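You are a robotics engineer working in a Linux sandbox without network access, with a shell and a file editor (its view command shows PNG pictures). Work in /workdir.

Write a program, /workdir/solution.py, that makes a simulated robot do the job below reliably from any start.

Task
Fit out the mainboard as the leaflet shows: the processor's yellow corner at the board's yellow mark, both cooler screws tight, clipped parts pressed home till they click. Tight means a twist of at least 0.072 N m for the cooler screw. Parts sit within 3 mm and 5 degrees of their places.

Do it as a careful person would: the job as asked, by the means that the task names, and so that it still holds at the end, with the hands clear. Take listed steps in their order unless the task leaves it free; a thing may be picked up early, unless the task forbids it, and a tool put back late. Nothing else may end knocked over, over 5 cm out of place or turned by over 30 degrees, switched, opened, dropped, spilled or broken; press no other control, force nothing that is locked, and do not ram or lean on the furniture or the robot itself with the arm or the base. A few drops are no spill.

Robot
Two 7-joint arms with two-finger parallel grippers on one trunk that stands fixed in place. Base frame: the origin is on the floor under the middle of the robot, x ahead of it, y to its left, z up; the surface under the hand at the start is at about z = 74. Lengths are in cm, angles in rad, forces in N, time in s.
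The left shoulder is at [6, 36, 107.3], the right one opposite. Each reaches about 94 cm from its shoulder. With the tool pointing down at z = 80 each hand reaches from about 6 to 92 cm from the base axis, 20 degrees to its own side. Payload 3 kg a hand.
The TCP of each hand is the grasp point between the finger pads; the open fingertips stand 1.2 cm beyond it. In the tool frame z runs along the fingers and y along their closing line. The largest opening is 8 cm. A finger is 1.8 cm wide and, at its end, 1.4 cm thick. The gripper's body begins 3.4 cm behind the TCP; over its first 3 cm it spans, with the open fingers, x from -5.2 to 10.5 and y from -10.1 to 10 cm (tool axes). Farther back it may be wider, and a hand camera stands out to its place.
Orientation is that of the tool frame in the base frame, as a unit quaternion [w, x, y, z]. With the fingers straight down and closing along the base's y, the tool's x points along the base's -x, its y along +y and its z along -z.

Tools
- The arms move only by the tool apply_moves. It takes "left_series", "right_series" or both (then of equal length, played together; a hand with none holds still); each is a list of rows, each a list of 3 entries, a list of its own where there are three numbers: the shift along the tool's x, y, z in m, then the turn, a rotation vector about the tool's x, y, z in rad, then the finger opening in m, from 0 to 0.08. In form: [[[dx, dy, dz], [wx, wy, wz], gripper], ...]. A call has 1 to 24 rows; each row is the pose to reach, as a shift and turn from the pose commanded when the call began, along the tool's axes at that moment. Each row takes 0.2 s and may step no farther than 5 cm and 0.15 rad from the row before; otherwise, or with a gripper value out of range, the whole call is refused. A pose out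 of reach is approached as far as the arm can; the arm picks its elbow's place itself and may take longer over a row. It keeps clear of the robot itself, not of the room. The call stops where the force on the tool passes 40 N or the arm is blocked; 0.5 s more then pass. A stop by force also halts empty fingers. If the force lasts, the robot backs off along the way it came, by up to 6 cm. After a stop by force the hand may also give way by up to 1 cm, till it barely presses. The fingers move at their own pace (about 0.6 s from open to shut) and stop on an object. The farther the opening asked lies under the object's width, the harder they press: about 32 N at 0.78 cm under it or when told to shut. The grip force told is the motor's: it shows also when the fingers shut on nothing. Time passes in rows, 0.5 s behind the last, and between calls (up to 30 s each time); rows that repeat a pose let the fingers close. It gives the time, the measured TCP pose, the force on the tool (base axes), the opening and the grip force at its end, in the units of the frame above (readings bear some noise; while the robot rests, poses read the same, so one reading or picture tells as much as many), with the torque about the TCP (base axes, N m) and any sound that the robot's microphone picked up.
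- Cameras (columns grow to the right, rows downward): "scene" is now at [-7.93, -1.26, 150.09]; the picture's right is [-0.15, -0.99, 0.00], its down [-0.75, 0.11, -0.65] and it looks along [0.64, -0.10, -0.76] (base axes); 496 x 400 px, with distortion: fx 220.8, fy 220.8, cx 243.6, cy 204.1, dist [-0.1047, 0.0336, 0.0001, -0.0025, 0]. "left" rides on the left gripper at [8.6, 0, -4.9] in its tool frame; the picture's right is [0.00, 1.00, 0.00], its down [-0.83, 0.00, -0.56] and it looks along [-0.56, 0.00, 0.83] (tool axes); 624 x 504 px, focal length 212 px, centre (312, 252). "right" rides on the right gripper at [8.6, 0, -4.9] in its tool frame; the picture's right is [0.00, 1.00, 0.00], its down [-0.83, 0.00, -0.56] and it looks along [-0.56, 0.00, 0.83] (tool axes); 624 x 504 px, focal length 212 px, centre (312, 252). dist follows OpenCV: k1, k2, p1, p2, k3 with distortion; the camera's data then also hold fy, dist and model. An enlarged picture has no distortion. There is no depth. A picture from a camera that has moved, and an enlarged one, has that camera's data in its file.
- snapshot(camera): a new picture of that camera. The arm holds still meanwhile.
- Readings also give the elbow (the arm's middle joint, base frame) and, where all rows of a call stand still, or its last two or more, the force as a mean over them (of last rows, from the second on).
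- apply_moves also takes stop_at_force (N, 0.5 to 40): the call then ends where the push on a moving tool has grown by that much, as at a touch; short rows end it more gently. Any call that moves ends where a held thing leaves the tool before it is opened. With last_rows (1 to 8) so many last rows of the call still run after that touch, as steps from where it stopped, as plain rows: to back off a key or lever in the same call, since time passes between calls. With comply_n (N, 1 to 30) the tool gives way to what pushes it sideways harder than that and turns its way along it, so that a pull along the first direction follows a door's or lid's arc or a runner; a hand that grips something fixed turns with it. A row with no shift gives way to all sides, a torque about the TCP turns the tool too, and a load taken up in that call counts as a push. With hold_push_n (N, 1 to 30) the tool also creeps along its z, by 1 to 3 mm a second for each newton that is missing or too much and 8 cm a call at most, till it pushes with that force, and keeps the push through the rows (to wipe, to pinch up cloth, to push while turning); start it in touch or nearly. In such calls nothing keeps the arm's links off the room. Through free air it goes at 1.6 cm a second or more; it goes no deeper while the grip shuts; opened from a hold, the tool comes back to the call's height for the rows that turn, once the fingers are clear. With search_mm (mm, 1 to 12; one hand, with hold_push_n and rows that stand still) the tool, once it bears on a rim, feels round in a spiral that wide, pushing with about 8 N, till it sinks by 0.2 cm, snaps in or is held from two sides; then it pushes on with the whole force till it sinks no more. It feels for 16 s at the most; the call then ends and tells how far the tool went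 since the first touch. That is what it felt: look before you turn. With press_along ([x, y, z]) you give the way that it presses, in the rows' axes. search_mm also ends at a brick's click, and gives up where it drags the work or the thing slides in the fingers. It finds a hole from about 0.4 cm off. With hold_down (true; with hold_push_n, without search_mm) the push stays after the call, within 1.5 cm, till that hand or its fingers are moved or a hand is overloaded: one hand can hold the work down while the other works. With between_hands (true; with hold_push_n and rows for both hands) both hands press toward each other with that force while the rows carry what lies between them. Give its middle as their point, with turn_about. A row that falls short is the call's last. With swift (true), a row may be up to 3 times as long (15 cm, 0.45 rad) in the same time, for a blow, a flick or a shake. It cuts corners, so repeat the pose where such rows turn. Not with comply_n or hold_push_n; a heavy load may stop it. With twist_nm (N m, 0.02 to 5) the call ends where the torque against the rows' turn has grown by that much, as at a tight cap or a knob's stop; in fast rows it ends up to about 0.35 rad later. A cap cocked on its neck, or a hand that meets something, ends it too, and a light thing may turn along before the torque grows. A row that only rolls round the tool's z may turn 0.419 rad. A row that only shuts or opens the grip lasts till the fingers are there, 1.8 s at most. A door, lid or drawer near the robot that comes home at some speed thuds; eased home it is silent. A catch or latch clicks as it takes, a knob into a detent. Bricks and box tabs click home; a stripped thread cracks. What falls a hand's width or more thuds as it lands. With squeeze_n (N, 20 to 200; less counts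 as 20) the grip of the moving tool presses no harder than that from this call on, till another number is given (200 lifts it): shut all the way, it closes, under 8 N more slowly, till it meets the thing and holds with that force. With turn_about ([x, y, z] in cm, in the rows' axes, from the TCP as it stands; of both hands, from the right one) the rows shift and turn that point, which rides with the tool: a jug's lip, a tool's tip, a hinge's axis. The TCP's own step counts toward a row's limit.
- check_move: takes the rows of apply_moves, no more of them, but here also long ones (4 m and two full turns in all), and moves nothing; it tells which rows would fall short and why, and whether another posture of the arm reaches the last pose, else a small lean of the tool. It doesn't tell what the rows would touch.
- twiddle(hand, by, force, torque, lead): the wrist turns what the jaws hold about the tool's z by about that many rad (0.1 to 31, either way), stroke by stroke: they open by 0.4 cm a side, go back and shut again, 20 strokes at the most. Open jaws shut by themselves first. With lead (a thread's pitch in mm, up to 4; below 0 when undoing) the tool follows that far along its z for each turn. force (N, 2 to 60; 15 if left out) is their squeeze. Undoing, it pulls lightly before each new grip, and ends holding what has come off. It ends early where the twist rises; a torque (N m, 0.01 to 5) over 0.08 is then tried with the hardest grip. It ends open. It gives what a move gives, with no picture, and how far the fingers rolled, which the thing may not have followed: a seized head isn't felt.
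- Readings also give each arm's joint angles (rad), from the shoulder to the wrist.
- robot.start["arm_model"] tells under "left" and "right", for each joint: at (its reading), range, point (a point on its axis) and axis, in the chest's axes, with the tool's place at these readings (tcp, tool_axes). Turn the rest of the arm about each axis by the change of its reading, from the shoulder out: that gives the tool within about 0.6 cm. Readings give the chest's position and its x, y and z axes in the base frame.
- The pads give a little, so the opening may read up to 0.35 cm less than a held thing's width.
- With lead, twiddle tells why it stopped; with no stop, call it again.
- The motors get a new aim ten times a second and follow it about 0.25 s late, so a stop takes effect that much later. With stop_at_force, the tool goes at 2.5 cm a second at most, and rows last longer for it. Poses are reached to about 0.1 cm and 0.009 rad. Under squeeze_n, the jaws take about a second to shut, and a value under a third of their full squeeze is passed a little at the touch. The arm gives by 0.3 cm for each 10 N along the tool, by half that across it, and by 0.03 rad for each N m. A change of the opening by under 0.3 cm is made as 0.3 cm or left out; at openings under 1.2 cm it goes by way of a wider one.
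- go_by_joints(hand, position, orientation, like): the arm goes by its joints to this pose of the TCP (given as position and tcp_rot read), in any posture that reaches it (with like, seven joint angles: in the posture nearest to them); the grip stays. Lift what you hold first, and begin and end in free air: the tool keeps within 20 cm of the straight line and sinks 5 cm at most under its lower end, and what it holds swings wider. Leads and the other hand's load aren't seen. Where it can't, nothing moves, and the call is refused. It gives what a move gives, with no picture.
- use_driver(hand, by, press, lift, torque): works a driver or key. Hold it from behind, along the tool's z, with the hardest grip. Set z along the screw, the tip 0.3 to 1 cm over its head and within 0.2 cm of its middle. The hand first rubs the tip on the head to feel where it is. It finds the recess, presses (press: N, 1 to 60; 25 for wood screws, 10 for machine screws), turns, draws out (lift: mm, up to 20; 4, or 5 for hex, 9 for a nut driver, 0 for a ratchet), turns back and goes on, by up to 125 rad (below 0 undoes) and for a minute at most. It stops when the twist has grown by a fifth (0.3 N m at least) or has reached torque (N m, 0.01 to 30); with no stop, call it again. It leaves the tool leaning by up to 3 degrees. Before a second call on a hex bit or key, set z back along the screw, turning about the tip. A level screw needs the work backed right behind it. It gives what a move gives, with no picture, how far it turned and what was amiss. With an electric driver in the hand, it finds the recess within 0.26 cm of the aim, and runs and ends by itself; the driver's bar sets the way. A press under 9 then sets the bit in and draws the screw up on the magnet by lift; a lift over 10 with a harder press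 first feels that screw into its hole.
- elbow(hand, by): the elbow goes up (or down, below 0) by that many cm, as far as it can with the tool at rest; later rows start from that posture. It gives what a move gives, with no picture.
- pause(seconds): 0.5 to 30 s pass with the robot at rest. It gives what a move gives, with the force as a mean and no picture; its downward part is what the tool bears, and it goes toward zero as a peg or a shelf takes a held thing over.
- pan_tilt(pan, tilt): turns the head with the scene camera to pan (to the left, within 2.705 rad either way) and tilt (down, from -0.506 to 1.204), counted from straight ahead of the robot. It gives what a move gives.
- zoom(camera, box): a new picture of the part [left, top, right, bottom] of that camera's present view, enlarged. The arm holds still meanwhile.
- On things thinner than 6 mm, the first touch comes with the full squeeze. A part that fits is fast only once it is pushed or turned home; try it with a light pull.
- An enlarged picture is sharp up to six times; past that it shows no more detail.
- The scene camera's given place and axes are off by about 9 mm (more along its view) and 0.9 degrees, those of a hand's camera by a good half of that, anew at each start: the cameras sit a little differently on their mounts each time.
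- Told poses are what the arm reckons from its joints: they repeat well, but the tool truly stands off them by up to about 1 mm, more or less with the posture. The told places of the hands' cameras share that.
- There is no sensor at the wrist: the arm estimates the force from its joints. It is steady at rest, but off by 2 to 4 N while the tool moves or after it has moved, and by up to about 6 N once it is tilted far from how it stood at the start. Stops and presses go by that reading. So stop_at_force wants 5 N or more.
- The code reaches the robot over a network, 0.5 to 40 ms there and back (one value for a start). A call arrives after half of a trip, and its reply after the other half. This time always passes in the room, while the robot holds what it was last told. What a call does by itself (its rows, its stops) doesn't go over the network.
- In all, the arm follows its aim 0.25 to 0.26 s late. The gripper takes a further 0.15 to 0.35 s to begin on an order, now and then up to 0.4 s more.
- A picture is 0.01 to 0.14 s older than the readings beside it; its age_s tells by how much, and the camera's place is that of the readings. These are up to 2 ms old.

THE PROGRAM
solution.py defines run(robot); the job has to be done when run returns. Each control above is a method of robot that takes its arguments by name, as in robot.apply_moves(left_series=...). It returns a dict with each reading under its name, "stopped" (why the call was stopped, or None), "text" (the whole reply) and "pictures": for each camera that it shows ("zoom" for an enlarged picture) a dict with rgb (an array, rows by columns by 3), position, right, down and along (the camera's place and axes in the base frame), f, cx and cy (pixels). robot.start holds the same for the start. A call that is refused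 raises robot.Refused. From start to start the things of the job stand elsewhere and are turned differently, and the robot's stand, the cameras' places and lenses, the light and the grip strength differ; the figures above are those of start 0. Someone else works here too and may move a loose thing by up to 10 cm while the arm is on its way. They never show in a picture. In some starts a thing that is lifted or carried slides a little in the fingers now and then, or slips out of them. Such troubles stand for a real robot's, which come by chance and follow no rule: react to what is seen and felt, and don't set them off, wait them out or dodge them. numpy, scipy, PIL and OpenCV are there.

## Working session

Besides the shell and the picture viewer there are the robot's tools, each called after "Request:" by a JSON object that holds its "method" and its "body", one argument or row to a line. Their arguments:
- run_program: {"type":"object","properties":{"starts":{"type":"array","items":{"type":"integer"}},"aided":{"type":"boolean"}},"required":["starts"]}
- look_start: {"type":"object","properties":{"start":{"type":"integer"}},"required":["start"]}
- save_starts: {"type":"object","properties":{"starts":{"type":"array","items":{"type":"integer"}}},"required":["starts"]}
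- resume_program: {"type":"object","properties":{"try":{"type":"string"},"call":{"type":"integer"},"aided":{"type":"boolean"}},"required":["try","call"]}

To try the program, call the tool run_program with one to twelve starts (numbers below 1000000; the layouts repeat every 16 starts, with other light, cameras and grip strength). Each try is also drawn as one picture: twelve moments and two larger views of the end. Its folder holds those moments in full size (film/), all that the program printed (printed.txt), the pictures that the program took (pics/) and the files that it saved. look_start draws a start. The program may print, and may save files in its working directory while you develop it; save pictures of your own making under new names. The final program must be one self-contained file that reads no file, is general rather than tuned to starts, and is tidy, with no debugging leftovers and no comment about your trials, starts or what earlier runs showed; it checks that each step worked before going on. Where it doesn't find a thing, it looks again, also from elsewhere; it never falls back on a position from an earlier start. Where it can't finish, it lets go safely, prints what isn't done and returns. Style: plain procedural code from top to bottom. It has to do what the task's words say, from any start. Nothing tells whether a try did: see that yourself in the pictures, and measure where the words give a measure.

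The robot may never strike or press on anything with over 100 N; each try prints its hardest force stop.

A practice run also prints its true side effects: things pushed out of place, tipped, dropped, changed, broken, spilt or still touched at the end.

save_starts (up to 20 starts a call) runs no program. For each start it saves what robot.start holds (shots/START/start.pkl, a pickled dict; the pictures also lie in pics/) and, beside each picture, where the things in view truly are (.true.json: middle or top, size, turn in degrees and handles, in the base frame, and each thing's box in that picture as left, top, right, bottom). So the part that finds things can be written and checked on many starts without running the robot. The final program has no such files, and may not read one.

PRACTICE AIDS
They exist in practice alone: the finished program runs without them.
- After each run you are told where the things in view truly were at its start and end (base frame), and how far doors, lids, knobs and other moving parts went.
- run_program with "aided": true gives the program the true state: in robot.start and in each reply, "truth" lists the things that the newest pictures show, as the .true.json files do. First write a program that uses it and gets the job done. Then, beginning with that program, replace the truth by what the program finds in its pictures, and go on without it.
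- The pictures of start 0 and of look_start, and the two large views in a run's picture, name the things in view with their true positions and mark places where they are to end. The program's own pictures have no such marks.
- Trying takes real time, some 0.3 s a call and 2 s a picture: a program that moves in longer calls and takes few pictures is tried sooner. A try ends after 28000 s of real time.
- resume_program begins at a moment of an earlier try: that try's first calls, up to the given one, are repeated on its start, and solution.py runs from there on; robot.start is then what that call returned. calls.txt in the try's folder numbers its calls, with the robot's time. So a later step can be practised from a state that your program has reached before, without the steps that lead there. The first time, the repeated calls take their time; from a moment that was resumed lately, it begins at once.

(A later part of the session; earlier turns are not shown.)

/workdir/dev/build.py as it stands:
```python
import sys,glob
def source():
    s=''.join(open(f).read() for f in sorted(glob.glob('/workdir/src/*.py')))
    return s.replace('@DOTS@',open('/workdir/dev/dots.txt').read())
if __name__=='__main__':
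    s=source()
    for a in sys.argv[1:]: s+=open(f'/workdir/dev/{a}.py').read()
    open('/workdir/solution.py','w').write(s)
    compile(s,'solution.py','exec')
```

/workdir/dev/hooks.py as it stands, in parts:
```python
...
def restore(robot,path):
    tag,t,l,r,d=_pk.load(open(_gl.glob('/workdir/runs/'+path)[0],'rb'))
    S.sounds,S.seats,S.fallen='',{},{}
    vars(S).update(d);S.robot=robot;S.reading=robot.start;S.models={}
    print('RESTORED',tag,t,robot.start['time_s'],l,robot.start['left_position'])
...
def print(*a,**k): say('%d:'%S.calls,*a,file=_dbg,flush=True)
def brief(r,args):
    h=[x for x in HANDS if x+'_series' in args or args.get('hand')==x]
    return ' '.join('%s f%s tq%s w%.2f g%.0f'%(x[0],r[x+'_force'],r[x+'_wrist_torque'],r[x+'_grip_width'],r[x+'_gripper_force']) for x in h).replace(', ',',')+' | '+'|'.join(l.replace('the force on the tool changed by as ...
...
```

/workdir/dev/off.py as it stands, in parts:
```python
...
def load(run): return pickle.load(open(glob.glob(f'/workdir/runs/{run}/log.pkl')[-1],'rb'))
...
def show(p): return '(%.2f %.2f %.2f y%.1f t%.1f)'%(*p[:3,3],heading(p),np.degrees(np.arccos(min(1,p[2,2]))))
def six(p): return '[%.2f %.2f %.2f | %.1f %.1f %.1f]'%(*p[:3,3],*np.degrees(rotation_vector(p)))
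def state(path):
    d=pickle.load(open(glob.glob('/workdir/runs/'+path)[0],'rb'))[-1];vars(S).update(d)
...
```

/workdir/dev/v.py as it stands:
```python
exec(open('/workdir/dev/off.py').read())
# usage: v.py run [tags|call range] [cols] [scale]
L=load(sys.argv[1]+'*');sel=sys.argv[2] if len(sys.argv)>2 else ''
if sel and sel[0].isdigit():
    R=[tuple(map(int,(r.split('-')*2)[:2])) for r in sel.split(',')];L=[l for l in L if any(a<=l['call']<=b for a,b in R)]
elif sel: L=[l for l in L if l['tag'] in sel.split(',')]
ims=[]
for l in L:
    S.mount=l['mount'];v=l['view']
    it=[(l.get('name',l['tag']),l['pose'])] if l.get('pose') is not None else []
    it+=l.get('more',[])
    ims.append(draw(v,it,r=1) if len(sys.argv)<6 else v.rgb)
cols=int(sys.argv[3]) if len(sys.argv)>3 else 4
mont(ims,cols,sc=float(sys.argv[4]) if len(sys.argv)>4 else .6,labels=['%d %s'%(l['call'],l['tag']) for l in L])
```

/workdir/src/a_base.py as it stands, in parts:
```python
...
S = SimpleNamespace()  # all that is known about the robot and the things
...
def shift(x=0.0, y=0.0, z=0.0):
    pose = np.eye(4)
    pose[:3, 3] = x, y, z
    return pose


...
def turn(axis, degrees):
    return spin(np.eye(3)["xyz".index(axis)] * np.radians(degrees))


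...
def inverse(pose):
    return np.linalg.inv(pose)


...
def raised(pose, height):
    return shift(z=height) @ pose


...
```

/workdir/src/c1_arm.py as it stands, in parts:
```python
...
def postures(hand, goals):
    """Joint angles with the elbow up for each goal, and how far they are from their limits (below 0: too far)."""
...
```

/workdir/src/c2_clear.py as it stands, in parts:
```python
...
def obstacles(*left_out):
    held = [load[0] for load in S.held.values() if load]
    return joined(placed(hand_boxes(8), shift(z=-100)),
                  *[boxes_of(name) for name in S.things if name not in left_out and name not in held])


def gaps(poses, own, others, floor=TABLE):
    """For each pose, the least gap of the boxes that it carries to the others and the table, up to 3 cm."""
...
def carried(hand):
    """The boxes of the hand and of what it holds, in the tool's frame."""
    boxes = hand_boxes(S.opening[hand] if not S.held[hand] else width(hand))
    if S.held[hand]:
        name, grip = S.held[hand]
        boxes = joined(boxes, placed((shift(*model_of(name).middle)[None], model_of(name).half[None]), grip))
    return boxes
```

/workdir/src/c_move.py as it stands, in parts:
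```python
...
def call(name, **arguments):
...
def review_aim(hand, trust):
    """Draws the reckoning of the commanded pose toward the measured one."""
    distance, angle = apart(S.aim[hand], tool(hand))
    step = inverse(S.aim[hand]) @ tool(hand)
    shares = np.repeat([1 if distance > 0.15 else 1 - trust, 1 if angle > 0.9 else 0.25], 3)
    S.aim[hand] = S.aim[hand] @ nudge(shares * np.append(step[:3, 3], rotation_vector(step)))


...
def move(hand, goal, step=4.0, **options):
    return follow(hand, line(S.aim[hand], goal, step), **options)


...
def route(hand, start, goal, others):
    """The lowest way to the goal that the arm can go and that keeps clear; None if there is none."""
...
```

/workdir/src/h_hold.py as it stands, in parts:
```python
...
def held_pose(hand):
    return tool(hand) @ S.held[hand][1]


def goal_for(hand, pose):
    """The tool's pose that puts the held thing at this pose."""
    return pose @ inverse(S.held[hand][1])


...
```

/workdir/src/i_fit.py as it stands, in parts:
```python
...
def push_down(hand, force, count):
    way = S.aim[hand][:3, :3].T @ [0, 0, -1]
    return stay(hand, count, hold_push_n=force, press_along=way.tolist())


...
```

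```bash
cd /workdir && cut -c1-230 runs/030_start5/debug.txt; python3 dev/v.py 030_start5 "" 6 .4
```

```text
372: RESTORED cooler 487.4 487.6 [54.1, -6.14, 81.44] [54.15, -6.09, 81.38]
372: (54.01 6.43 74.80 y-160.4 t0.0) (55.70 7.03 74.00 y-160.4 t0.0)
373: unwind left [ 0.23  0.72  0.52  1.84 -0.52  0.72 -2.04] [ 0.72  0.64  0.    1.86  0.    0.64 -2.36] [ 0.64  0.64  0.08  1.86 -0.07  0.65 -2.31] [0.09 -0.03 0.05 | -0.2 0.0 -0.1]
377: inspect screw 1 (56.21 15.56 74.17 y82.0 t75.0) (56.52 16.91 74.17 y-98.7 t75.0) 0.79 [0.869]
377: plan screw 1 19 [0.9, inf, inf] ('left', '[-1.13 0.00 0.07 | -0.0 -75.0 -0.0]', np.float64(0.45), False)
381: hover screw 1 [-0.00 -0.03 0.01 | 0.1 0.0 -0.0] 0.75 1.5
384: reach in [-0.09 0.02 -0.03 | -0.2 0.0 0.1]
389: shut 0.27 0.45 l f[-0.7,1.2,2.4] tq[-0.02,-0.04,0.16] w0.27 g37 | 
392: in hand screw 1 [('[0.04 0.01 -0.04 | 0.0 -0.2 -0.2]', 0.77), ('[-1.32 0.01 0.82 | -0.0 44.2 0.0]', 0.33)] 0.27
392: seat costs [inf inf inf inf inf inf inf inf inf inf inf inf inf inf inf inf inf inf inf inf inf inf inf inf]
392: CHECKPOINT picked screw 1 392 518.5 cpu 7
392: handover (61.99 24.19 81.82 y-90.2 t32.4) [0.16 0.00 2.11 | -15.7 0.0 -179.3] 0.9 1.25
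395: unwind right [ 0.09 -0.31 -0.43  2.4  -0.15  1.03 -0.24] [-0.36 -0.28  0.    2.4  -0.    1.02 -0.36] [-0.38 -0.28  0.01  2.4   0.    1.02 -0.37] [-0.02 0.02 -0.00 | 0.1 0.1 -0.1]
399: in hand screw 1 [('[0.06 0.00 -0.01 | 0.0 -0.6 -0.1]', 0.85), ('[-1.97 0.00 -0.47 | -0.0 32.6 -0.0]', 0.44)] 0.27
402: taker sees [-0.03 0.03 -0.03 | -0.1 0.1 0.0] 0.89
402: CHECKPOINT meeting 402 535.0 cpu 9
411: reach in [0.04 -0.02 0.01 | 0.1 0.0 -0.0]
412: shut 0.78 0.9 r f[-1.2,-1.2,1.2] tq[-0.11,-0.36,-0.13] w0.78 g37 | 
417: in hand screw 1 [('[0.05 -0.01 -0.04 | 1.2 -1.4 -0.2]', 0.9), ('[0.05 -0.01 -0.03 | 1.3 -2.4 -0.2]', 0.86)] 0.78
417: seat costs [inf inf inf inf inf inf inf inf inf inf inf inf inf inf inf inf inf inf inf inf inf inf inf 0.8]
420: unwind right [ 0.44  1.04  0.46  1.34  0.48  0.41 -1.38] [ 0.77  0.99  0.    1.28  1.05  0.59 -1.62] [ 0.52  1.02  0.35  1.32  0.65  0.45 -1.46] [-0.03 0.01 -0.01 | -0.0 0.0 0.0]
424: dots ('[-0.04 -0.01 -0.01 | 0.0 -0.0 -0.0]', 44)
424: CHECKPOINT over screw 1 424 561.6 cpu 9
425: in hand screw 1 [('[0.07 -0.01 -0.05 | -1.0 0.2 0.1]', 0.93), ('[0.49 -0.02 0.00 | -0.3 -54.3 -0.1]', 0.8)] 0.78
433: over [-0.07 0.04 0.82 | -0.1 -0.1 -0.0]
434:     apply_moves r f[-2.3,1.9,0.4] tq[-0.38,-0.23,0.1] w0.78 g37 | stopped in row 7 (right hand): FORCE
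434: lowered [0.05 0.00 0.09 | 0.0 -0.1 -0.0]
434: seated [0.05 0.00 0.09 | 0.0 -0.1 -0.0]
439: after [-0.00 -0.03 -0.10 | -0.3 -4.4 0.0] 0.94
439: CHECKPOINT screw 1 439 574.8 cpu 10
444: unwind left [-0.07 -0.02  0.47  2.12  0.01  1.04 -0.03] [ 0.4  -0.01  0.    2.12 -0.    1.04 -0.02] [-0.07 -0.02  0.47  2.12  0.01  1.04 -0.03] [-0.01 0.07 0.02 | -0.1 0.1 -0.1]
447: inspect screw 2 (54.01 6.43 74.80 y-160.4 t0.0) (53.94 6.54 74.80 y-118.7 t0.0) 0.99 [1.168]
447: plan screw 2 36 [2.1, 2.1, 2.1] ('left', '[0.00 0.45 2.12 | -0.0 -0.0 -90.0]', np.float64(0.9), False)
450: unwind left [-0.15  0.64  0.7   2.05 -0.65  0.69 -1.24] [ 0.55  0.49  0.    2.08  0.    0.57 -1.67] [ 0.05  0.55  0.49  2.07 -0.44  0.62 -1.37] [-0.07 -0.01 0.03 | -0.1 0.0 -0.2]
453: hover screw 2 [0.00 0.02 0.01 | -0.0 0.0 0.0] 0.9 1.25
456: reach in [-0.02 -0.04 -0.00 | -0.2 0.1 0.0]
457: shut 0.78 0.9 l f[-0.8,2.2,-0.2] tq[-0.24,-0.14,0.18] w0.78 g37 | 
460: in hand screw 2 [('[0.00 -0.06 0.02 | -0.2 0.1 -0.0]', 0.91), ('[-0.03 -0.05 0.04 | -0.0 -0.6 0.0]', 0.91)] 0.78
460: seat costs [inf inf inf inf inf inf 1.2 inf inf inf inf inf inf inf inf inf inf inf inf inf inf inf inf inf]
460: seat costs [inf inf inf inf inf inf 1.2 inf inf inf inf inf inf inf inf inf inf inf inf inf inf inf inf inf]
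461: unwind left [-0.18  0.66  0.7   2.1  -0.73  0.64 -2.61] [ 0.55  0.5   0.    2.15  0.01  0.49 -3.1 ] [ 0.45  0.5   0.09  2.14 -0.09  0.5  -3.04] [0.04 -0.00 -0.03 | 0.0 -0.1 -0.0]
466: dots ('[0.10 -0.03 0.08 | -0.2 -0.2 0.0]', 34)
466: CHECKPOINT over screw 2 466 622.3 cpu 13
467: in hand screw 2 [('[0.03 -0.00 -0.02 | -0.6 0.1 -0.0]', 0.92), ('[-0.45 0.02 -0.57 | 0.2 26.3 -0.1]', 0.8)] 0.78
469: over [0.01 0.01 0.85 | 0.1 -0.1 0.2]
470:     apply_moves l f[0.9,1.9,-1.1] tq[-0.21,-0.01,0.06] w0.78 g37 | stopped in row 7 (left hand): FORCE
470: lowered [0.02 0.03 0.00 | 0.0 -0.1 0.2]
470: seated [0.02 0.03 0.00 | 0.0 -0.1 0.2]
475: after [0.01 0.02 -0.08 | -0.1 1.6 0.0] 0.98
475: CHECKPOINT screw 2 475 630.0 cpu 14
476: unwind left [ 1.28  0.64 -0.5   1.98  0.5   0.64  0.52] [0.78 0.56 0.   2.01 0.01 0.57 0.84] [ 1.16  0.6  -0.38  2.    0.38  0.61  0.6 ] [-0.01 0.03 0.04 | -0.0 -0.0 -0.1]
478: unwind left [ 1.12 -0.14 -0.54  2.24 -0.08  1.02  0.67] [ 0.56 -0.12  0.    2.24  0.    1.01  0.61] [ 0.61 -0.12 -0.04  2.24 -0.01  1.02  0.62] [0.05 -0.05 -0.01 | -0.1 -0.2 0.0]
482: inspect driver (81.19 -51.05 74.65 y-85.2 t0.0) (81.07 -50.99 74.65 y-84.4 t0.0) 0.66 [1.32]
482: plan driver (np.float64(0.6390958425924331), 'right') [0.00 -0.00 19.40 | 0.0 -0.0 90.0]
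486: hover driver [0.05 0.05 -0.02 | 0.0 -0.0 -1.4] 0.69 4.25
489: reach in [0.02 0.00 0.01 | 0.0 -0.2 -0.1]
490: shut 4.21 4.2 r f[1.7,0.4,0.3] tq[-0.14,-0.03,0.03] w4.21 g36 | 
496: dots ('[-0.07 0.06 -0.07 | 0.0 -0.1 -0.1]', 52)
497: tip [-0.03 0.08 -0.01 | 0.4 0.1 0.0] 0.78
505: CHECKPOINT drive 505 672.7 cpu 15
506: drive [-0.07 -0.06 -0.41 | 0.1 0.3 0.2] r f[-0.9,-1.9,7.4] tq[-0.44,0.18,0.02] w4.17 g36 | 
507: drive [-0.06 -0.03 -0.69 | 0.1 0.3 0.2] r f[-0.1,-2.5,8.1] tq[-0.43,0.25,-0.04] w4.21 g36 | 
508:     apply_moves r f[-0.4,-2.0,10.0] tq[-0.51,0.2,0.31] w4.17 g36 | heard: click
508: drive [-0.09 -0.09 -0.74 | -0.1 0.4 0.6] r f[-0.4,-2.0,10.0] tq[-0.51,0.2,0.31] w4.17 g36 | heard: click
509: unwind right [ 0.04  0.3   0.51  1.95 -0.18  0.94 -2.57] [ 0.52  0.26  0.    1.95  0.    0.93 -2.69] [ 0.04  0.3   0.51  1.95 -0.18  0.94 -2.57] [-0.00 -0.00 -0.00 | 0.1 -0.1 0.2]
513: dots ('[-0.02 -0.08 0.01 | 0.0 0.0 -0.2]', 38)
514: tip [0.00 0.03 -0.02 | 0.0 0.0 -0.1] 0.8
516: CHECKPOINT drive 516 692.5 cpu 15
517: drive [0.01 0.13 -0.46 | 0.1 -0.1 -0.2] r f[-0.2,-0.4,6.3] tq[-0.32,0.04,0.06] w4.21 g36 | 
518: drive [-0.03 0.09 -0.74 | 0.0 0.0 -0.2] r f[-1.8,-0.5,7.3] tq[-0.22,-0.11,0.16] w4.21 g37 | 
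519:     apply_moves r f[-2.2,-1.2,8.1] tq[-0.22,-0.06,0.34] w4.17 g36 | heard: click
519: drive [-0.03 0.12 -0.78 | 0.1 -0.1 0.4] r f[-2.2,-1.2,8.1] tq[-0.22,-0.06,0.34] w4.17 g36 | heard: click
524: tip [0.03 -0.10 0.03 | -0.6 -0.1 0.1] 0.7
527: driver back [0.06 0.05 0.02 | -0.1 0.1 0.2]
529: CHECKPOINT tight 529 719.5 cpu 16
```

View /tmp/a.png

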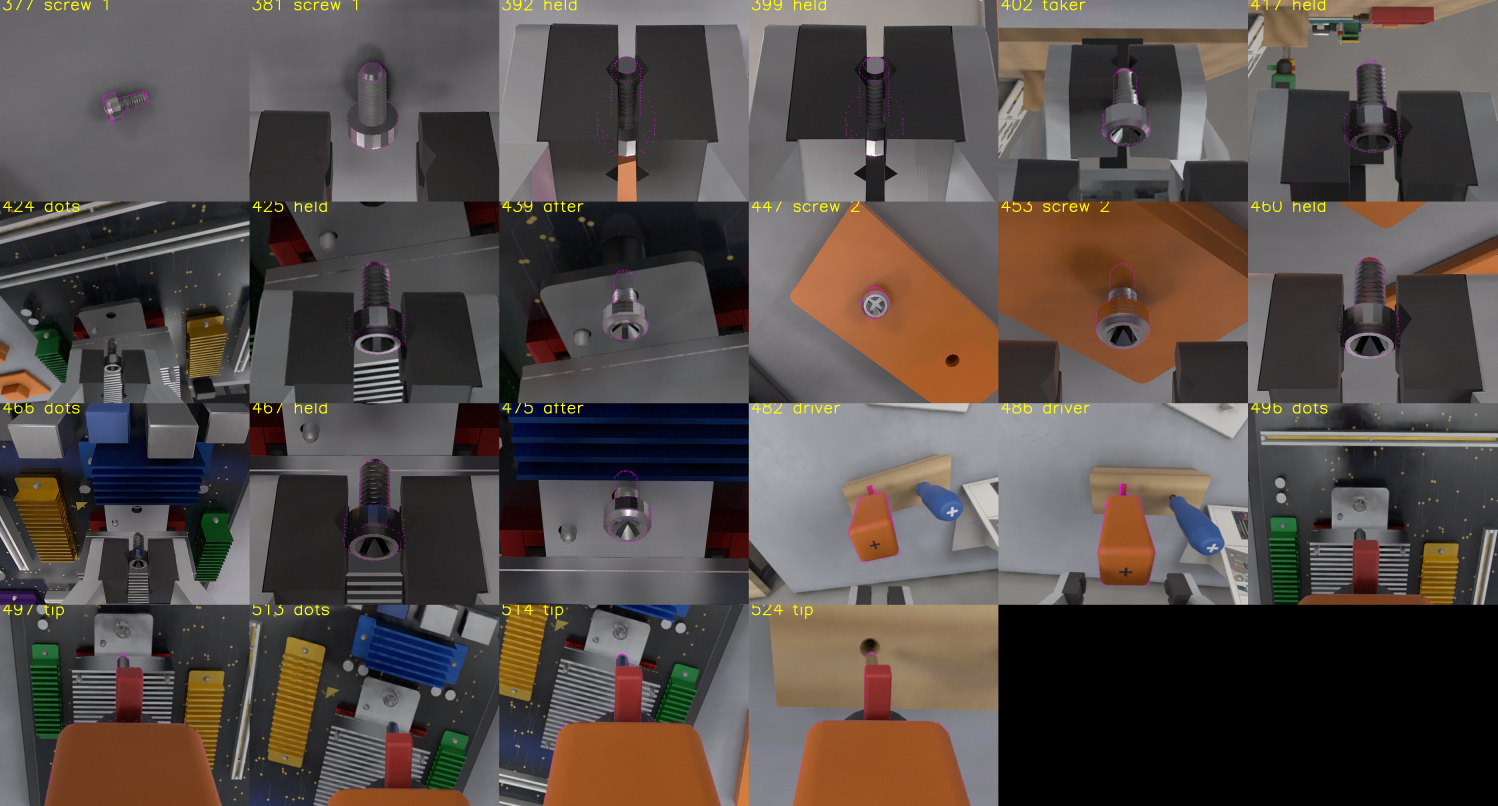

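```bash
cd /workdir && tail -14 runs/030_start5/calls.txt; ls runs/030_start5/pics | tail -20; ls runs/030_start5/film; cat > /tmp/r.py <<'EOF'
exec(open('/workdir/dev/off.py').read())
state('030_start5/state_drive_516*')
L=load('030_start5');l=[x for x in L if x['tag']=='tip'][-2]
print(show(S.things['board']))
h='right';aim=S.aim[h];start=raised(aim,1.5);S.aim[h]=start
q=Rotation.from_matrix(start[:3,:3]).as_quat()
S.reading={h+'_tcp_rot':[q[3],*q[:3]],h+'_position':start[:3,3],h+'_grip_width':4.2,h+'_joint angles':postures(h,[start])[0][0]}
goal=goal_for(h,raised(S.origin,8))
way=route(h,start,goal,obstacles())
for p in [start]+way[:6]: print(six(inverse(S.things['board'])@p@S.held[h][1]),gaps([p],carried(h),obstacles()))
EOF
python3 /tmp/r.py
```

```text
516 692.5 s pause
517 695.4 s apply_moves
518 698.3 s apply_moves
519 701.2 s apply_moves
520 702.9 s apply_moves
521 706.4 s apply_moves
522 708.9 s apply_moves
523 709.9 s pause
524 709.9 s zoom
525 711.4 s apply_moves
526 712.4 s pause
527 715.9 s apply_moves
528 717.4 s apply_moves
529 719.5 s apply_moves
518_zoom.json
518_zoom.png
519_zoom.json
519_zoom.png
527_zoom.json
527_zoom.png
535_zoom.json
535_zoom.png
539_zoom.json
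539_zoom.png
549_zoom.json
549_zoom.png
550_zoom.json
550_zoom.png
567_zoom.json
567_zoom.png
568_zoom.json
568_zoom.png
579_zoom.json
579_zoom.png
00_488s.png
01_514s.png
02_514s.png
03_541s.png
04_571s.png
05_604s.png
06_604s.png
07_636s.png
08_669s.png
09_706s.png
10_706s.png
11_719s.png
(55.69 -10.13 75.62 y3.6 t0.0)
[-6.08 4.01 4.17 | 0.0 -0.0 -74.8] [0.463]
[-6.08 4.01 7.46 | 0.0 -0.0 -74.8] [3.]
[-6.08 4.01 10.74 | 0.0 -0.0 -74.8] [3.]
[-6.08 4.01 14.03 | 0.0 -0.0 -74.8] [3.]
[-4.22 0.54 14.03 | 0.0 -0.0 -75.8] [3.]
[-2.37 -2.93 14.03 | 0.0 -0.0 -76.9] [3.]
[-0.52 -6.40 14.03 | 0.0 -0.0 -77.9] [3.]
```

```bash
cd /workdir && python3 - <<'EOF'
import cv2,numpy as np,glob
F=sorted(glob.glob('runs/030_start5/film/*.png'));I=[cv2.imread(f) for f in F];print(I[0].shape)
ims=[cv2.resize(i[150:270,190:330],None,fx=3.5,fy=3.5,interpolation=cv2.INTER_CUBIC) for i in (I[7],I[8],I[9],I[11])]
cv2.imwrite('/tmp/a.png',np.vstack([np.hstack(ims[:2]),np.hstack(ims[2:])]))
for k in (1,3,5,7,8,9,11):
    a,b=[cv2.cvtColor(i[212:238,232:290],cv2.COLOR_BGR2GRAY).astype(np.float32) for i in (I[1],I[k])]
    try: print(F[k],cv2.findTransformECC(a,b,np.eye(2,3,dtype=np.float32),cv2.MOTION_TRANSLATION))
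    except Exception as e: print(k,'x')
EOF
```

```text
(400, 640, 3)
runs/030_start5/film/01_514s.png (0.9999999804208187, array([[ 1.0000000e+00,  0.0000000e+00, -1.3007229e-08],
       [ 0.0000000e+00,  1.0000000e+00, -6.8372209e-08]], dtype=float32))
3 x
runs/030_start5/film/05_604s.png (0.9392861547987743, array([[  1.      ,   0.      ,  22.370853],
       [  0.      ,   1.      , -25.44436 ]], dtype=float32))
runs/030_start5/film/07_636s.png (0.5046606762578316, array([[ 1.        ,  0.        , -2.8393984 ],
       [ 0.        ,  1.        ,  0.21731457]], dtype=float32))
8 x
9 x
11 x
```

View /tmp/a.png

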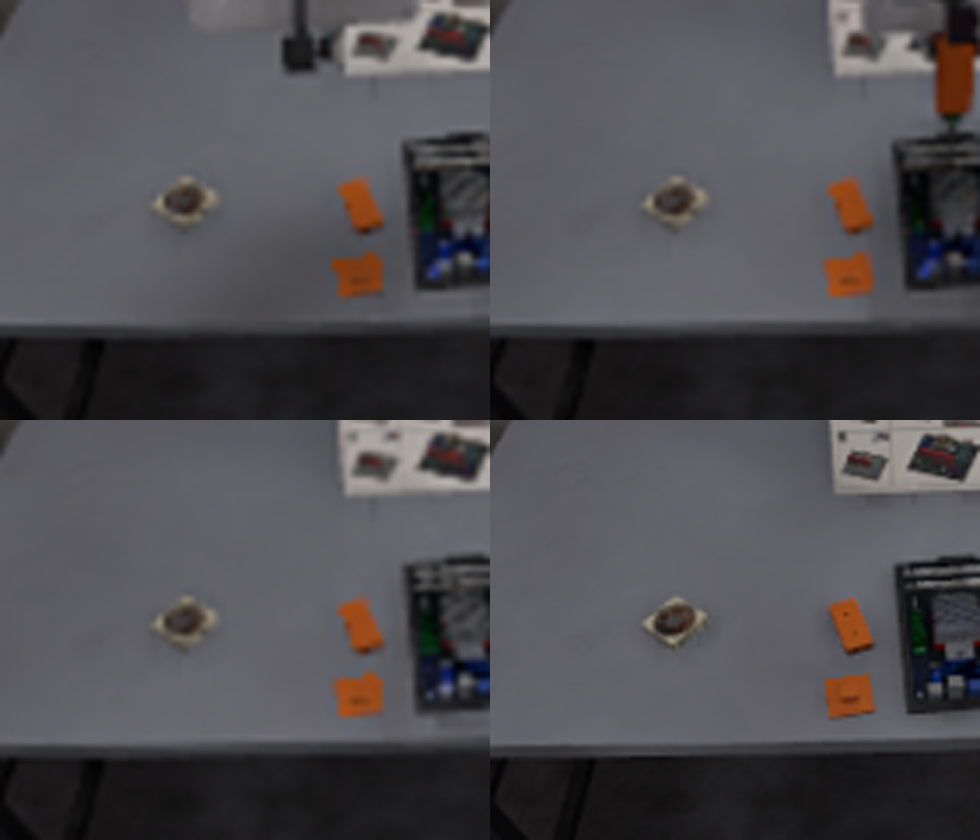

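```bash
cd /workdir && cat > dev/e9.py <<'EOF'
def tr(names=('bare',)):
    T=call('snapshot',camera='right')['truth'];T=T['things'] if isinstance(T,dict) else T
    return [(t['centre'],t['yaw'],t['tilt']) for t in T if any(t['name'].startswith(n) for n in names)]
@guarded
def run(robot):
    restore(robot,'030_start5/state_drive_516*');h='right'
    head=shift(-6.1,4,2.17);d=lambda:(inverse(S.things['board']@head)@held_pose(h))[:3,3]
    for k in range(3):
        push_down(h,12,12);print(d(),brief(S.reading,{'hand':h}),tr())
    for k in range(8):
        move(h,raised(S.aim[h],.35));print(d(),brief(S.reading,{'hand':h}),tr())
EOF
python3 dev/build.py hooks e9
```

```text
(no output)
```

Request:
{"method": "resume_program", "body": {
  "try": "030_start5",
  "call": 516,
  "aided": true
}}

```text
start 5: the program ran to its end; ended at 708 s after 22 calls; force stops 0; side effects: mb drivers power is still touched; picture: runs/031_start5/film.png
truly, at the start (base frame, cm): bare mainboard middle [55.7, -10.1, 76.1], turned 4.0 degrees; processor middle [44.9, 7.0, 75.7], turned -81.0 degrees; socket frame middle [45.0, 21.2, 74.4], turned -138.0 degrees; processor cooler middle [73.7, 11.1, 75.8], turned -107.0 degrees; tall regulator heat sink middle [54.3, 20.3, 75.1], turned -86.0 degrees; low regulator heat sink middle [76.9, -4.8, 74.7], turned 18.0 degrees; chipset heat sink middle [56.4, 39.6, 74.6], turned -96.0 degrees; drive heat sink middle [72.6, 33.7, 74.5], turned 76.0 degrees; cooler screw middle [53.9, 6.5, 75.5], turned -71.0 degrees; cooler screw middle [56.3, 16.2, 74.4], turned 82.0 degrees; cooler fan middle [56.7, 30.2, 74.7], turned -37.0 degrees; memory stick middle [47.8, -34.6, 76.3], turned 165.0 degrees; memory stick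 middle [52.1, -35.7, 76.3], turned 165.0 degrees; video card middle [61.1, -42.9, 77.0], turned 76.0 degrees; network card middle [57.7, -37.7, 77.6], turned -105.0 degrees; cross screwdriver middle [80.4, -42.6, 84.1], turned -85.0 degrees
truly, at the end (base frame, cm): bare mainboard middle [55.7, -10.1, 76.1], turned 4.0 degrees; socket frame middle [54.1, -6.2, 76.0], turned -176.0 degrees; processor cooler middle [54.1, -6.2, 78.1], turned -177.0 degrees; tall regulator heat sink middle [46.8, -6.3, 76.9], turned -176.0 degrees; low regulator heat sink middle [53.7, -1.4, 76.5], turned 4.0 degrees; chipset heat sink middle [64.1, -16.3, 76.4], turned 4.0 degrees; drive heat sink middle [52.2, -11.7, 76.3], turned 4.0 degrees; cooler screw middle [49.3, -6.5, 76.6], turned 19.0 degrees; cooler fan middle [56.7, 30.2, 74.7], turned -37.0 degrees; memory stick middle [47.8, -34.6, 76.3], turned 165.0 degrees; memory stick middle [52.1, -35.7, 76.3], turned 165.0 degrees; video card middle [61.1, -42.9, 77.0], turned 76.0 degrees; network card middle [57.7, -37.7, 77.6], turned -105.0 degrees; electric cross screwdriver middle [49.2, -6.5, 94.5], turned -71.0 degrees; way bar (green end pushed in: it drives in; red: o middle [48.7, -6.7, 89.4], slid to 0.5 (shut -0.5, open 0.5); processor rest middle [44.9, 7.0, 74.7], turned -81.0 degrees
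truly, parts that move: way bar (green end pushed in: it drives in; red: o slides from -5 (shut) to 5 (open) mm: 5 at the start, 5 to 5 on the way, 5 at the end
```

```bash
cd /workdir && cut -c1-230 runs/031_start5/debug.txt
```

```text
516: RESTORED drive 692.5 691.8 [48.07, 51.97, 105.97] [48.06, 52.05, 105.96]
518: [-0.239 -0.011 -0.717] r f[-1.6,-2.1,7.2] tq[-0.52,0.07,0.1] w4.17 g37 |  [([55.7, -10.1, 76.1], 4.0, 0)]
520: [-0.202 -0.027 -0.997] r f[-1.7,-2.2,7.0] tq[-0.48,-0.08,0.03] w4.17 g36 |  [([55.7, -10.1, 76.1], 4.0, 0)]
521:     apply_moves r f[-3.1,-2.9,9.0] tq[-0.23,-0.26,0.31] w4.17 g37 | heard: click
522: [-0.168  0.005 -1.037] r f[-3.1,-2.9,9.0] tq[-0.23,-0.26,0.31] w4.17 g37 | heard: click [([55.7, -10.1, 76.1], 4.0, 0)]
524: [-0.158 -0.005 -1.037] r f[-2.3,-2.7,0.3] tq[-0.18,-0.44,0.26] w4.17 g37 |  [([55.7, -10.1, 76.1], 4.0, 0)]
526: [-0.136  0.008 -1.028] r f[-1.7,-2.0,-7.7] tq[-0.06,-0.58,0.26] w4.17 g36 |  [([55.7, -10.1, 76.1], 4.0, 0)]
528: [-0.152  0.007 -1.068] r f[-1.6,-2.0,-18.6] tq[-0.01,-0.56,0.25] w4.17 g36 |  [([55.7, -10.1, 76.1], 4.0, 0)]
530: [-0.108 -0.007 -0.748] r f[-0.5,-0.9,-21.6] tq[-0.11,-0.45,0.21] w4.17 g37 |  [([55.7, -10.1, 76.3], 4.0, 1)]
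532: [-0.179  0.131  0.022] r f[-1.6,-0.9,-3.5] tq[-0.12,-0.21,0.08] w4.21 g37 |  [([55.7, -10.1, 76.1], 4.0, 0)]
534: [-0.221  0.104  0.482] r f[-1.1,-0.5,-3.6] tq[-0.13,-0.05,0.09] w4.21 g36 |  [([55.7, -10.1, 76.1], 4.0, 0)]
536: [-0.213  0.063  0.842] r f[-0.4,-0.1,-3.8] tq[-0.17,0.02,0.06] w4.21 g36 |  [([55.7, -10.1, 76.1], 4.0, 0)]
538: [-0.243  0.075  1.142] r f[-1.1,-1.1,-3.5] tq[-0.03,-0.16,0.03] w4.21 g36 |  [([55.7, -10.1, 76.1], 4.0, 0)]
```

```bash
cd /workdir && cat > dev/e9.py <<'EOF'
@guarded
def run(robot):
    restore(robot,'030_start5/state_drive_516*');h='right';review_aim(h,0)
    head=shift(-6.1,4,2.17);d=lambda:six(inverse(S.things['board']@head)@held_pose(h))
    call('pause',seconds=.5);print(brief(S.reading,{'hand':h}))
    for k in range(3):
        push_down(h,12,12);print(d(),brief(S.reading,{'hand':h}))
    move(h,raised(S.aim[h],.25));print('up',d(),brief(S.reading,{'hand':h}))
    for k in range(5):
        move(h,S.aim[h]@turn('z',-.6));print('turn',d(),brief(S.reading,{'hand':h}))
    for k in range(5):
        move(h,raised(S.aim[h],.25));print(d(),brief(S.reading,{'hand':h}))
EOF
python3 dev/build.py hooks e9
```

```text
(no output)
```

Request:
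{"method": "resume_program", "body": {
  "try": "030_start5",
  "call": 516
}}

```text
start 5: the program ran to its end; ended at 710 s after 15 calls; force stops 0; side effects: mb drivers power is still touched; picture: runs/032_start5/film.png
truly, at the start (base frame, cm): bare mainboard middle [55.7, -10.1, 76.1], turned 4.0 degrees; processor middle [44.9, 7.0, 75.7], turned -81.0 degrees; socket frame middle [45.0, 21.2, 74.4], turned -138.0 degrees; processor cooler middle [73.7, 11.1, 75.8], turned -107.0 degrees; tall regulator heat sink middle [54.3, 20.3, 75.1], turned -86.0 degrees; low regulator heat sink middle [76.9, -4.8, 74.7], turned 18.0 degrees; chipset heat sink middle [56.4, 39.6, 74.6], turned -96.0 degrees; drive heat sink middle [72.6, 33.7, 74.5], turned 76.0 degrees; cooler screw middle [53.9, 6.5, 75.5], turned -71.0 degrees; cooler screw middle [56.3, 16.2, 74.4], turned 82.0 degrees; cooler fan middle [56.7, 30.2, 74.7], turned -37.0 degrees; memory stick middle [47.8, -34.6, 76.3], turned 165.0 degrees; memory stick middle [52.1, -35.7, 76.3], turned 165.0 degrees; video card middle [61.1, -42.9, 77.0], turned 76.0 degrees; network card middle [57.7, -37.7, 77.6], turned -105.0 degrees; cross screwdriver middle [80.4, -42.6, 84.1], turned -85.0 degrees
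truly, at the end (base frame, cm): bare mainboard middle [55.7, -10.1, 76.1], turned 4.0 degrees; socket frame middle [54.0, -6.2, 76.0], turned -177.0 degrees; processor cooler middle [54.1, -6.2, 78.1], turned -177.0 degrees; tall regulator heat sink middle [46.8, -6.2, 76.9], turned -176.0 degrees; low regulator heat sink middle [53.7, -1.4, 76.5], turned 4.0 degrees; chipset heat sink middle [64.1, -16.3, 76.4], turned 4.0 degrees; drive heat sink middle [52.2, -11.7, 76.3], turned 4.0 degrees; cooler screw middle [49.4, -6.5, 76.6], turned 19.0 degrees; cooler fan middle [56.7, 30.2, 74.7], turned -37.0 degrees; memory stick middle [47.8, -34.6, 76.3], turned 165.0 degrees; memory stick middle [52.1, -35.7, 76.3], turned 165.0 degrees; video card middle [61.1, -42.9, 77.0], turned 76.0 degrees; network card middle [57.7, -37.7, 77.6], turned -105.0 degrees; electric cross screwdriver middle [49.2, -6.5, 93.4], turned -68.0 degrees; way bar (green end pushed in: it drives in; red: o middle [48.8, -6.6, 88.3], slid to 0.5 (shut -0.5, open 0.5); processor rest middle [44.9, 7.0, 74.7], turned -81.0 degrees
truly, parts that move: way bar (green end pushed in: it drives in; red: o slides from -5 (shut) to 5 (open) mm: 5 at the start, 5 to 5 on the way, 5 at the end
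```

```bash
cd /workdir && cut -c1-230 runs/032_start5/debug.txt
```

```text
516: RESTORED drive 692.5 691.8 [48.07, 51.97, 105.97] [48.06, 52.05, 105.96]
517: r f[-1.6,1.1,-3.5] tq[-0.28,-0.34,-0.01] w4.21 g36 | 
518: [-0.28 0.05 -0.69 | -0.4 0.1 -74.6] r f[-2.8,-1.4,13.5] tq[-1.09,0.09,0.07] w4.21 g37 | 
519: [-0.22 0.03 -0.93 | -0.4 0.1 -74.6] r f[-2.7,0.6,8.0] tq[-0.61,0.02,0.08] w4.17 g36 | 
520:     apply_moves r f[-2.1,0.3,7.6] tq[-0.68,-0.14,0.4] w4.17 g36 | heard: click
520: [-0.20 0.04 -1.06 | -0.3 0.0 -74.3] r f[-2.1,0.3,7.6] tq[-0.68,-0.14,0.4] w4.17 g36 | heard: click
521: up [-0.18 0.05 -1.06 | -0.3 0.1 -74.3] r f[-1.9,1.5,3.3] tq[-0.42,0.03,0.27] w4.17 g36 | 
522: turn [-0.19 0.05 -1.05 | 0.0 0.0 -74.4] r f[0.3,-0.2,3.4] tq[-0.48,-0.19,0.12] w4.17 g36 | 
523: turn [-0.19 0.02 -1.05 | -0.1 -0.1 -73.8] r f[-0.7,0.9,3.3] tq[-0.25,-0.06,0.04] w4.17 g36 | 
524: turn [-0.20 0.00 -1.05 | -0.2 -0.2 -73.0] r f[-0.7,0.5,2.5] tq[-0.22,-0.09,0.23] w4.17 g36 | 
525: turn [-0.17 0.04 -1.05 | 0.1 -0.1 -72.5] r f[-0.4,-0.5,2.8] tq[-0.39,-0.01,0.08] w4.17 g36 | 
526: turn [-0.17 0.02 -1.05 | -0.1 -0.2 -71.7] r f[0.3,-0.8,2.6] tq[-0.46,0.01,0.29] w4.17 g38 | 
527: [-0.16 0.01 -1.05 | 0.1 -0.3 -71.6] r f[0.6,-0.2,-2.3] tq[-0.39,-0.09,0.29] w4.17 g36 | 
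528: [-0.16 0.03 -1.05 | 0.1 -0.1 -71.6] r f[0.1,0.3,-11.3] tq[-0.43,-0.05,0.27] w4.17 g37 | 
529: [-0.17 0.03 -1.04 | 0.0 -0.2 -71.6] r f[0.4,-0.3,-17.7] tq[-0.49,-0.07,0.27] w4.17 g36 | 
530: [-0.09 0.18 -0.19 | 0.4 -0.0 -71.9] r f[-0.8,-0.5,-4.7] tq[-0.07,-0.15,-0.03] w4.21 g36 | 
531: [-0.12 0.15 0.01 | 0.3 0.1 -71.9] r f[-0.8,-0.4,-3.7] tq[-0.1,-0.11,0.06] w4.21 g36 | 
```

```bash
cd /workdir && sed -i 's/move(h,raised(S.aim\[h\],.25));print(.up./move(h,raised(S.aim[h],.5));print("up"/; s/for k in range(5):\n        move(h,S.aim/X/' dev/e9.py && python3 - <<'EOF'
p='/workdir/dev/e9.py';s=open(p).read()
s=s.replace("""    for k in range(5):
        move(h,S.aim[h]@turn('z',-.6))""","""    for k in range(2):
        move(h,S.aim[h]@turn('z',-.9))""")
open(p,'w').write(s)
EOF
python3 dev/build.py hooks e9
```

```text
(no output)
```

Request:
{"method": "resume_program", "body": {
  "try": "030_start5",
  "call": 516
}}

```text
start 5: the program ran to its end; ended at 707 s after 12 calls; force stops 0; side effects: mb drivers power is still touched; picture: runs/033_start5/film.png
truly, at the start (base frame, cm): bare mainboard middle [55.7, -10.1, 76.1], turned 4.0 degrees; processor middle [44.9, 7.0, 75.7], turned -81.0 degrees; socket frame middle [45.0, 21.2, 74.4], turned -138.0 degrees; processor cooler middle [73.7, 11.1, 75.8], turned -107.0 degrees; tall regulator heat sink middle [54.3, 20.3, 75.1], turned -86.0 degrees; low regulator heat sink middle [76.9, -4.8, 74.7], turned 18.0 degrees; chipset heat sink middle [56.4, 39.6, 74.6], turned -96.0 degrees; drive heat sink middle [72.6, 33.7, 74.5], turned 76.0 degrees; cooler screw middle [53.9, 6.5, 75.5], turned -71.0 degrees; cooler screw middle [56.3, 16.2, 74.4], turned 82.0 degrees;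 cooler fan middle [56.7, 30.2, 74.7], turned -37.0 degrees; memory stick middle [47.8, -34.6, 76.3], turned 165.0 degrees; memory stick middle [52.1, -35.7, 76.3], turned 165.0 degrees; video card middle [61.1, -42.9, 77.0], turned 76.0 degrees; network card middle [57.7, -37.7, 77.6], turned -105.0 degrees; cross screwdriver middle [80.4, -42.6, 84.1], turned -85.0 degrees
truly, at the end (base frame, cm): bare mainboard middle [55.7, -10.1, 76.1], turned 4.0 degrees; socket frame middle [54.0, -6.2, 76.0], turned -176.0 degrees; processor cooler middle [54.0, -6.2, 78.1], turned -177.0 degrees; tall regulator heat sink middle [46.8, -6.3, 76.9], turned -176.0 degrees; low regulator heat sink middle [53.7, -1.4, 76.5], turned 4.0 degrees; chipset heat sink middle [64.1, -16.3, 76.4], turned 4.0 degrees; drive heat sink middle [52.2, -11.7, 76.3], turned 4.0 degrees; cooler screw middle [49.3, -6.5, 76.6], turned 19.0 degrees; cooler fan middle [56.7, 30.2, 74.7], turned -37.0 degrees; memory stick middle [47.8, -34.6, 76.3], turned 165.0 degrees; memory stick middle [52.1, -35.7, 76.3], turned 165.0 degrees; video card middle [61.1, -42.9, 77.0], turned 76.0 degrees; network card middle [57.7, -37.7, 77.6], turned -105.0 degrees; electric cross screwdriver middle [49.2, -6.5, 93.6], turned -70.0 degrees; way bar (green end pushed in: it drives in; red: o middle [48.8, -6.6, 88.6], slid to 0.5 (shut -0.5, open 0.5); processor rest middle [44.9, 7.0, 74.7], turned -81.0 degrees
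truly, parts that move: way bar (green end pushed in: it drives in; red: o slides from -5 (shut) to 5 (open) mm: 5 at the start, 5 to 5 on the way, 5 at the end
```

```bash
cd /workdir && cut -c1-230 runs/033_start5/debug.txt
```

```text
516: RESTORED drive 692.5 691.8 [48.07, 51.97, 105.97] [48.06, 52.05, 105.96]
517: r f[-1.6,1.1,-3.5] tq[-0.28,-0.34,-0.01] w4.21 g36 | 
518: [-0.28 0.05 -0.69 | -0.4 0.1 -74.6] r f[-2.8,-1.4,13.5] tq[-1.09,0.09,0.07] w4.21 g37 | 
519: [-0.22 0.03 -0.93 | -0.4 0.1 -74.6] r f[-2.7,0.6,8.0] tq[-0.61,0.02,0.08] w4.17 g36 | 
520:     apply_moves r f[-2.1,0.3,7.6] tq[-0.68,-0.14,0.4] w4.17 g36 | heard: click
520: [-0.20 0.04 -1.06 | -0.3 0.0 -74.3] r f[-2.1,0.3,7.6] tq[-0.68,-0.14,0.4] w4.17 g36 | heard: click
521: up [-0.18 0.00 -1.04 | -0.1 -0.1 -74.4] r f[-0.5,0.9,-4.4] tq[-0.5,-0.32,0.26] w4.17 g36 | 
522: turn [-0.17 0.03 -1.04 | 0.0 0.0 -74.1] r f[-1.0,1.3,-6.0] tq[-0.25,-0.21,-0.02] w4.17 g36 | 
523: turn [-0.19 -0.02 -0.99 | -0.2 0.0 -73.1] r f[-0.7,1.6,-4.5] tq[-0.33,0.04,-0.09] w4.21 g37 | 
524: [-0.12 0.06 -0.78 | 0.0 0.0 -73.1] r f[-0.1,1.2,-4.4] tq[-0.29,-0.06,-0.1] w4.21 g37 | 
525: [-0.15 0.04 -0.56 | -0.1 0.1 -73.1] r f[-0.3,0.4,-4.5] tq[-0.15,-0.07,-0.07] w4.21 g36 | 
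526: [-0.16 0.02 -0.20 | -0.1 0.1 -73.1] r f[0.4,0.1,-4.9] tq[-0.13,0.09,0.04] w4.21 g37 | 
527: [-0.15 0.13 0.01 | -0.1 0.1 -73.1] r f[-0.5,0.2,-4.9] tq[-0.19,0.02,0.05] w4.21 g36 | 
528: [-0.19 0.07 0.24 | -0.1 0.1 -73.1] r f[-0.3,0.6,-4.8] tq[-0.21,0.03,0.04] w4.21 g36 | 
```

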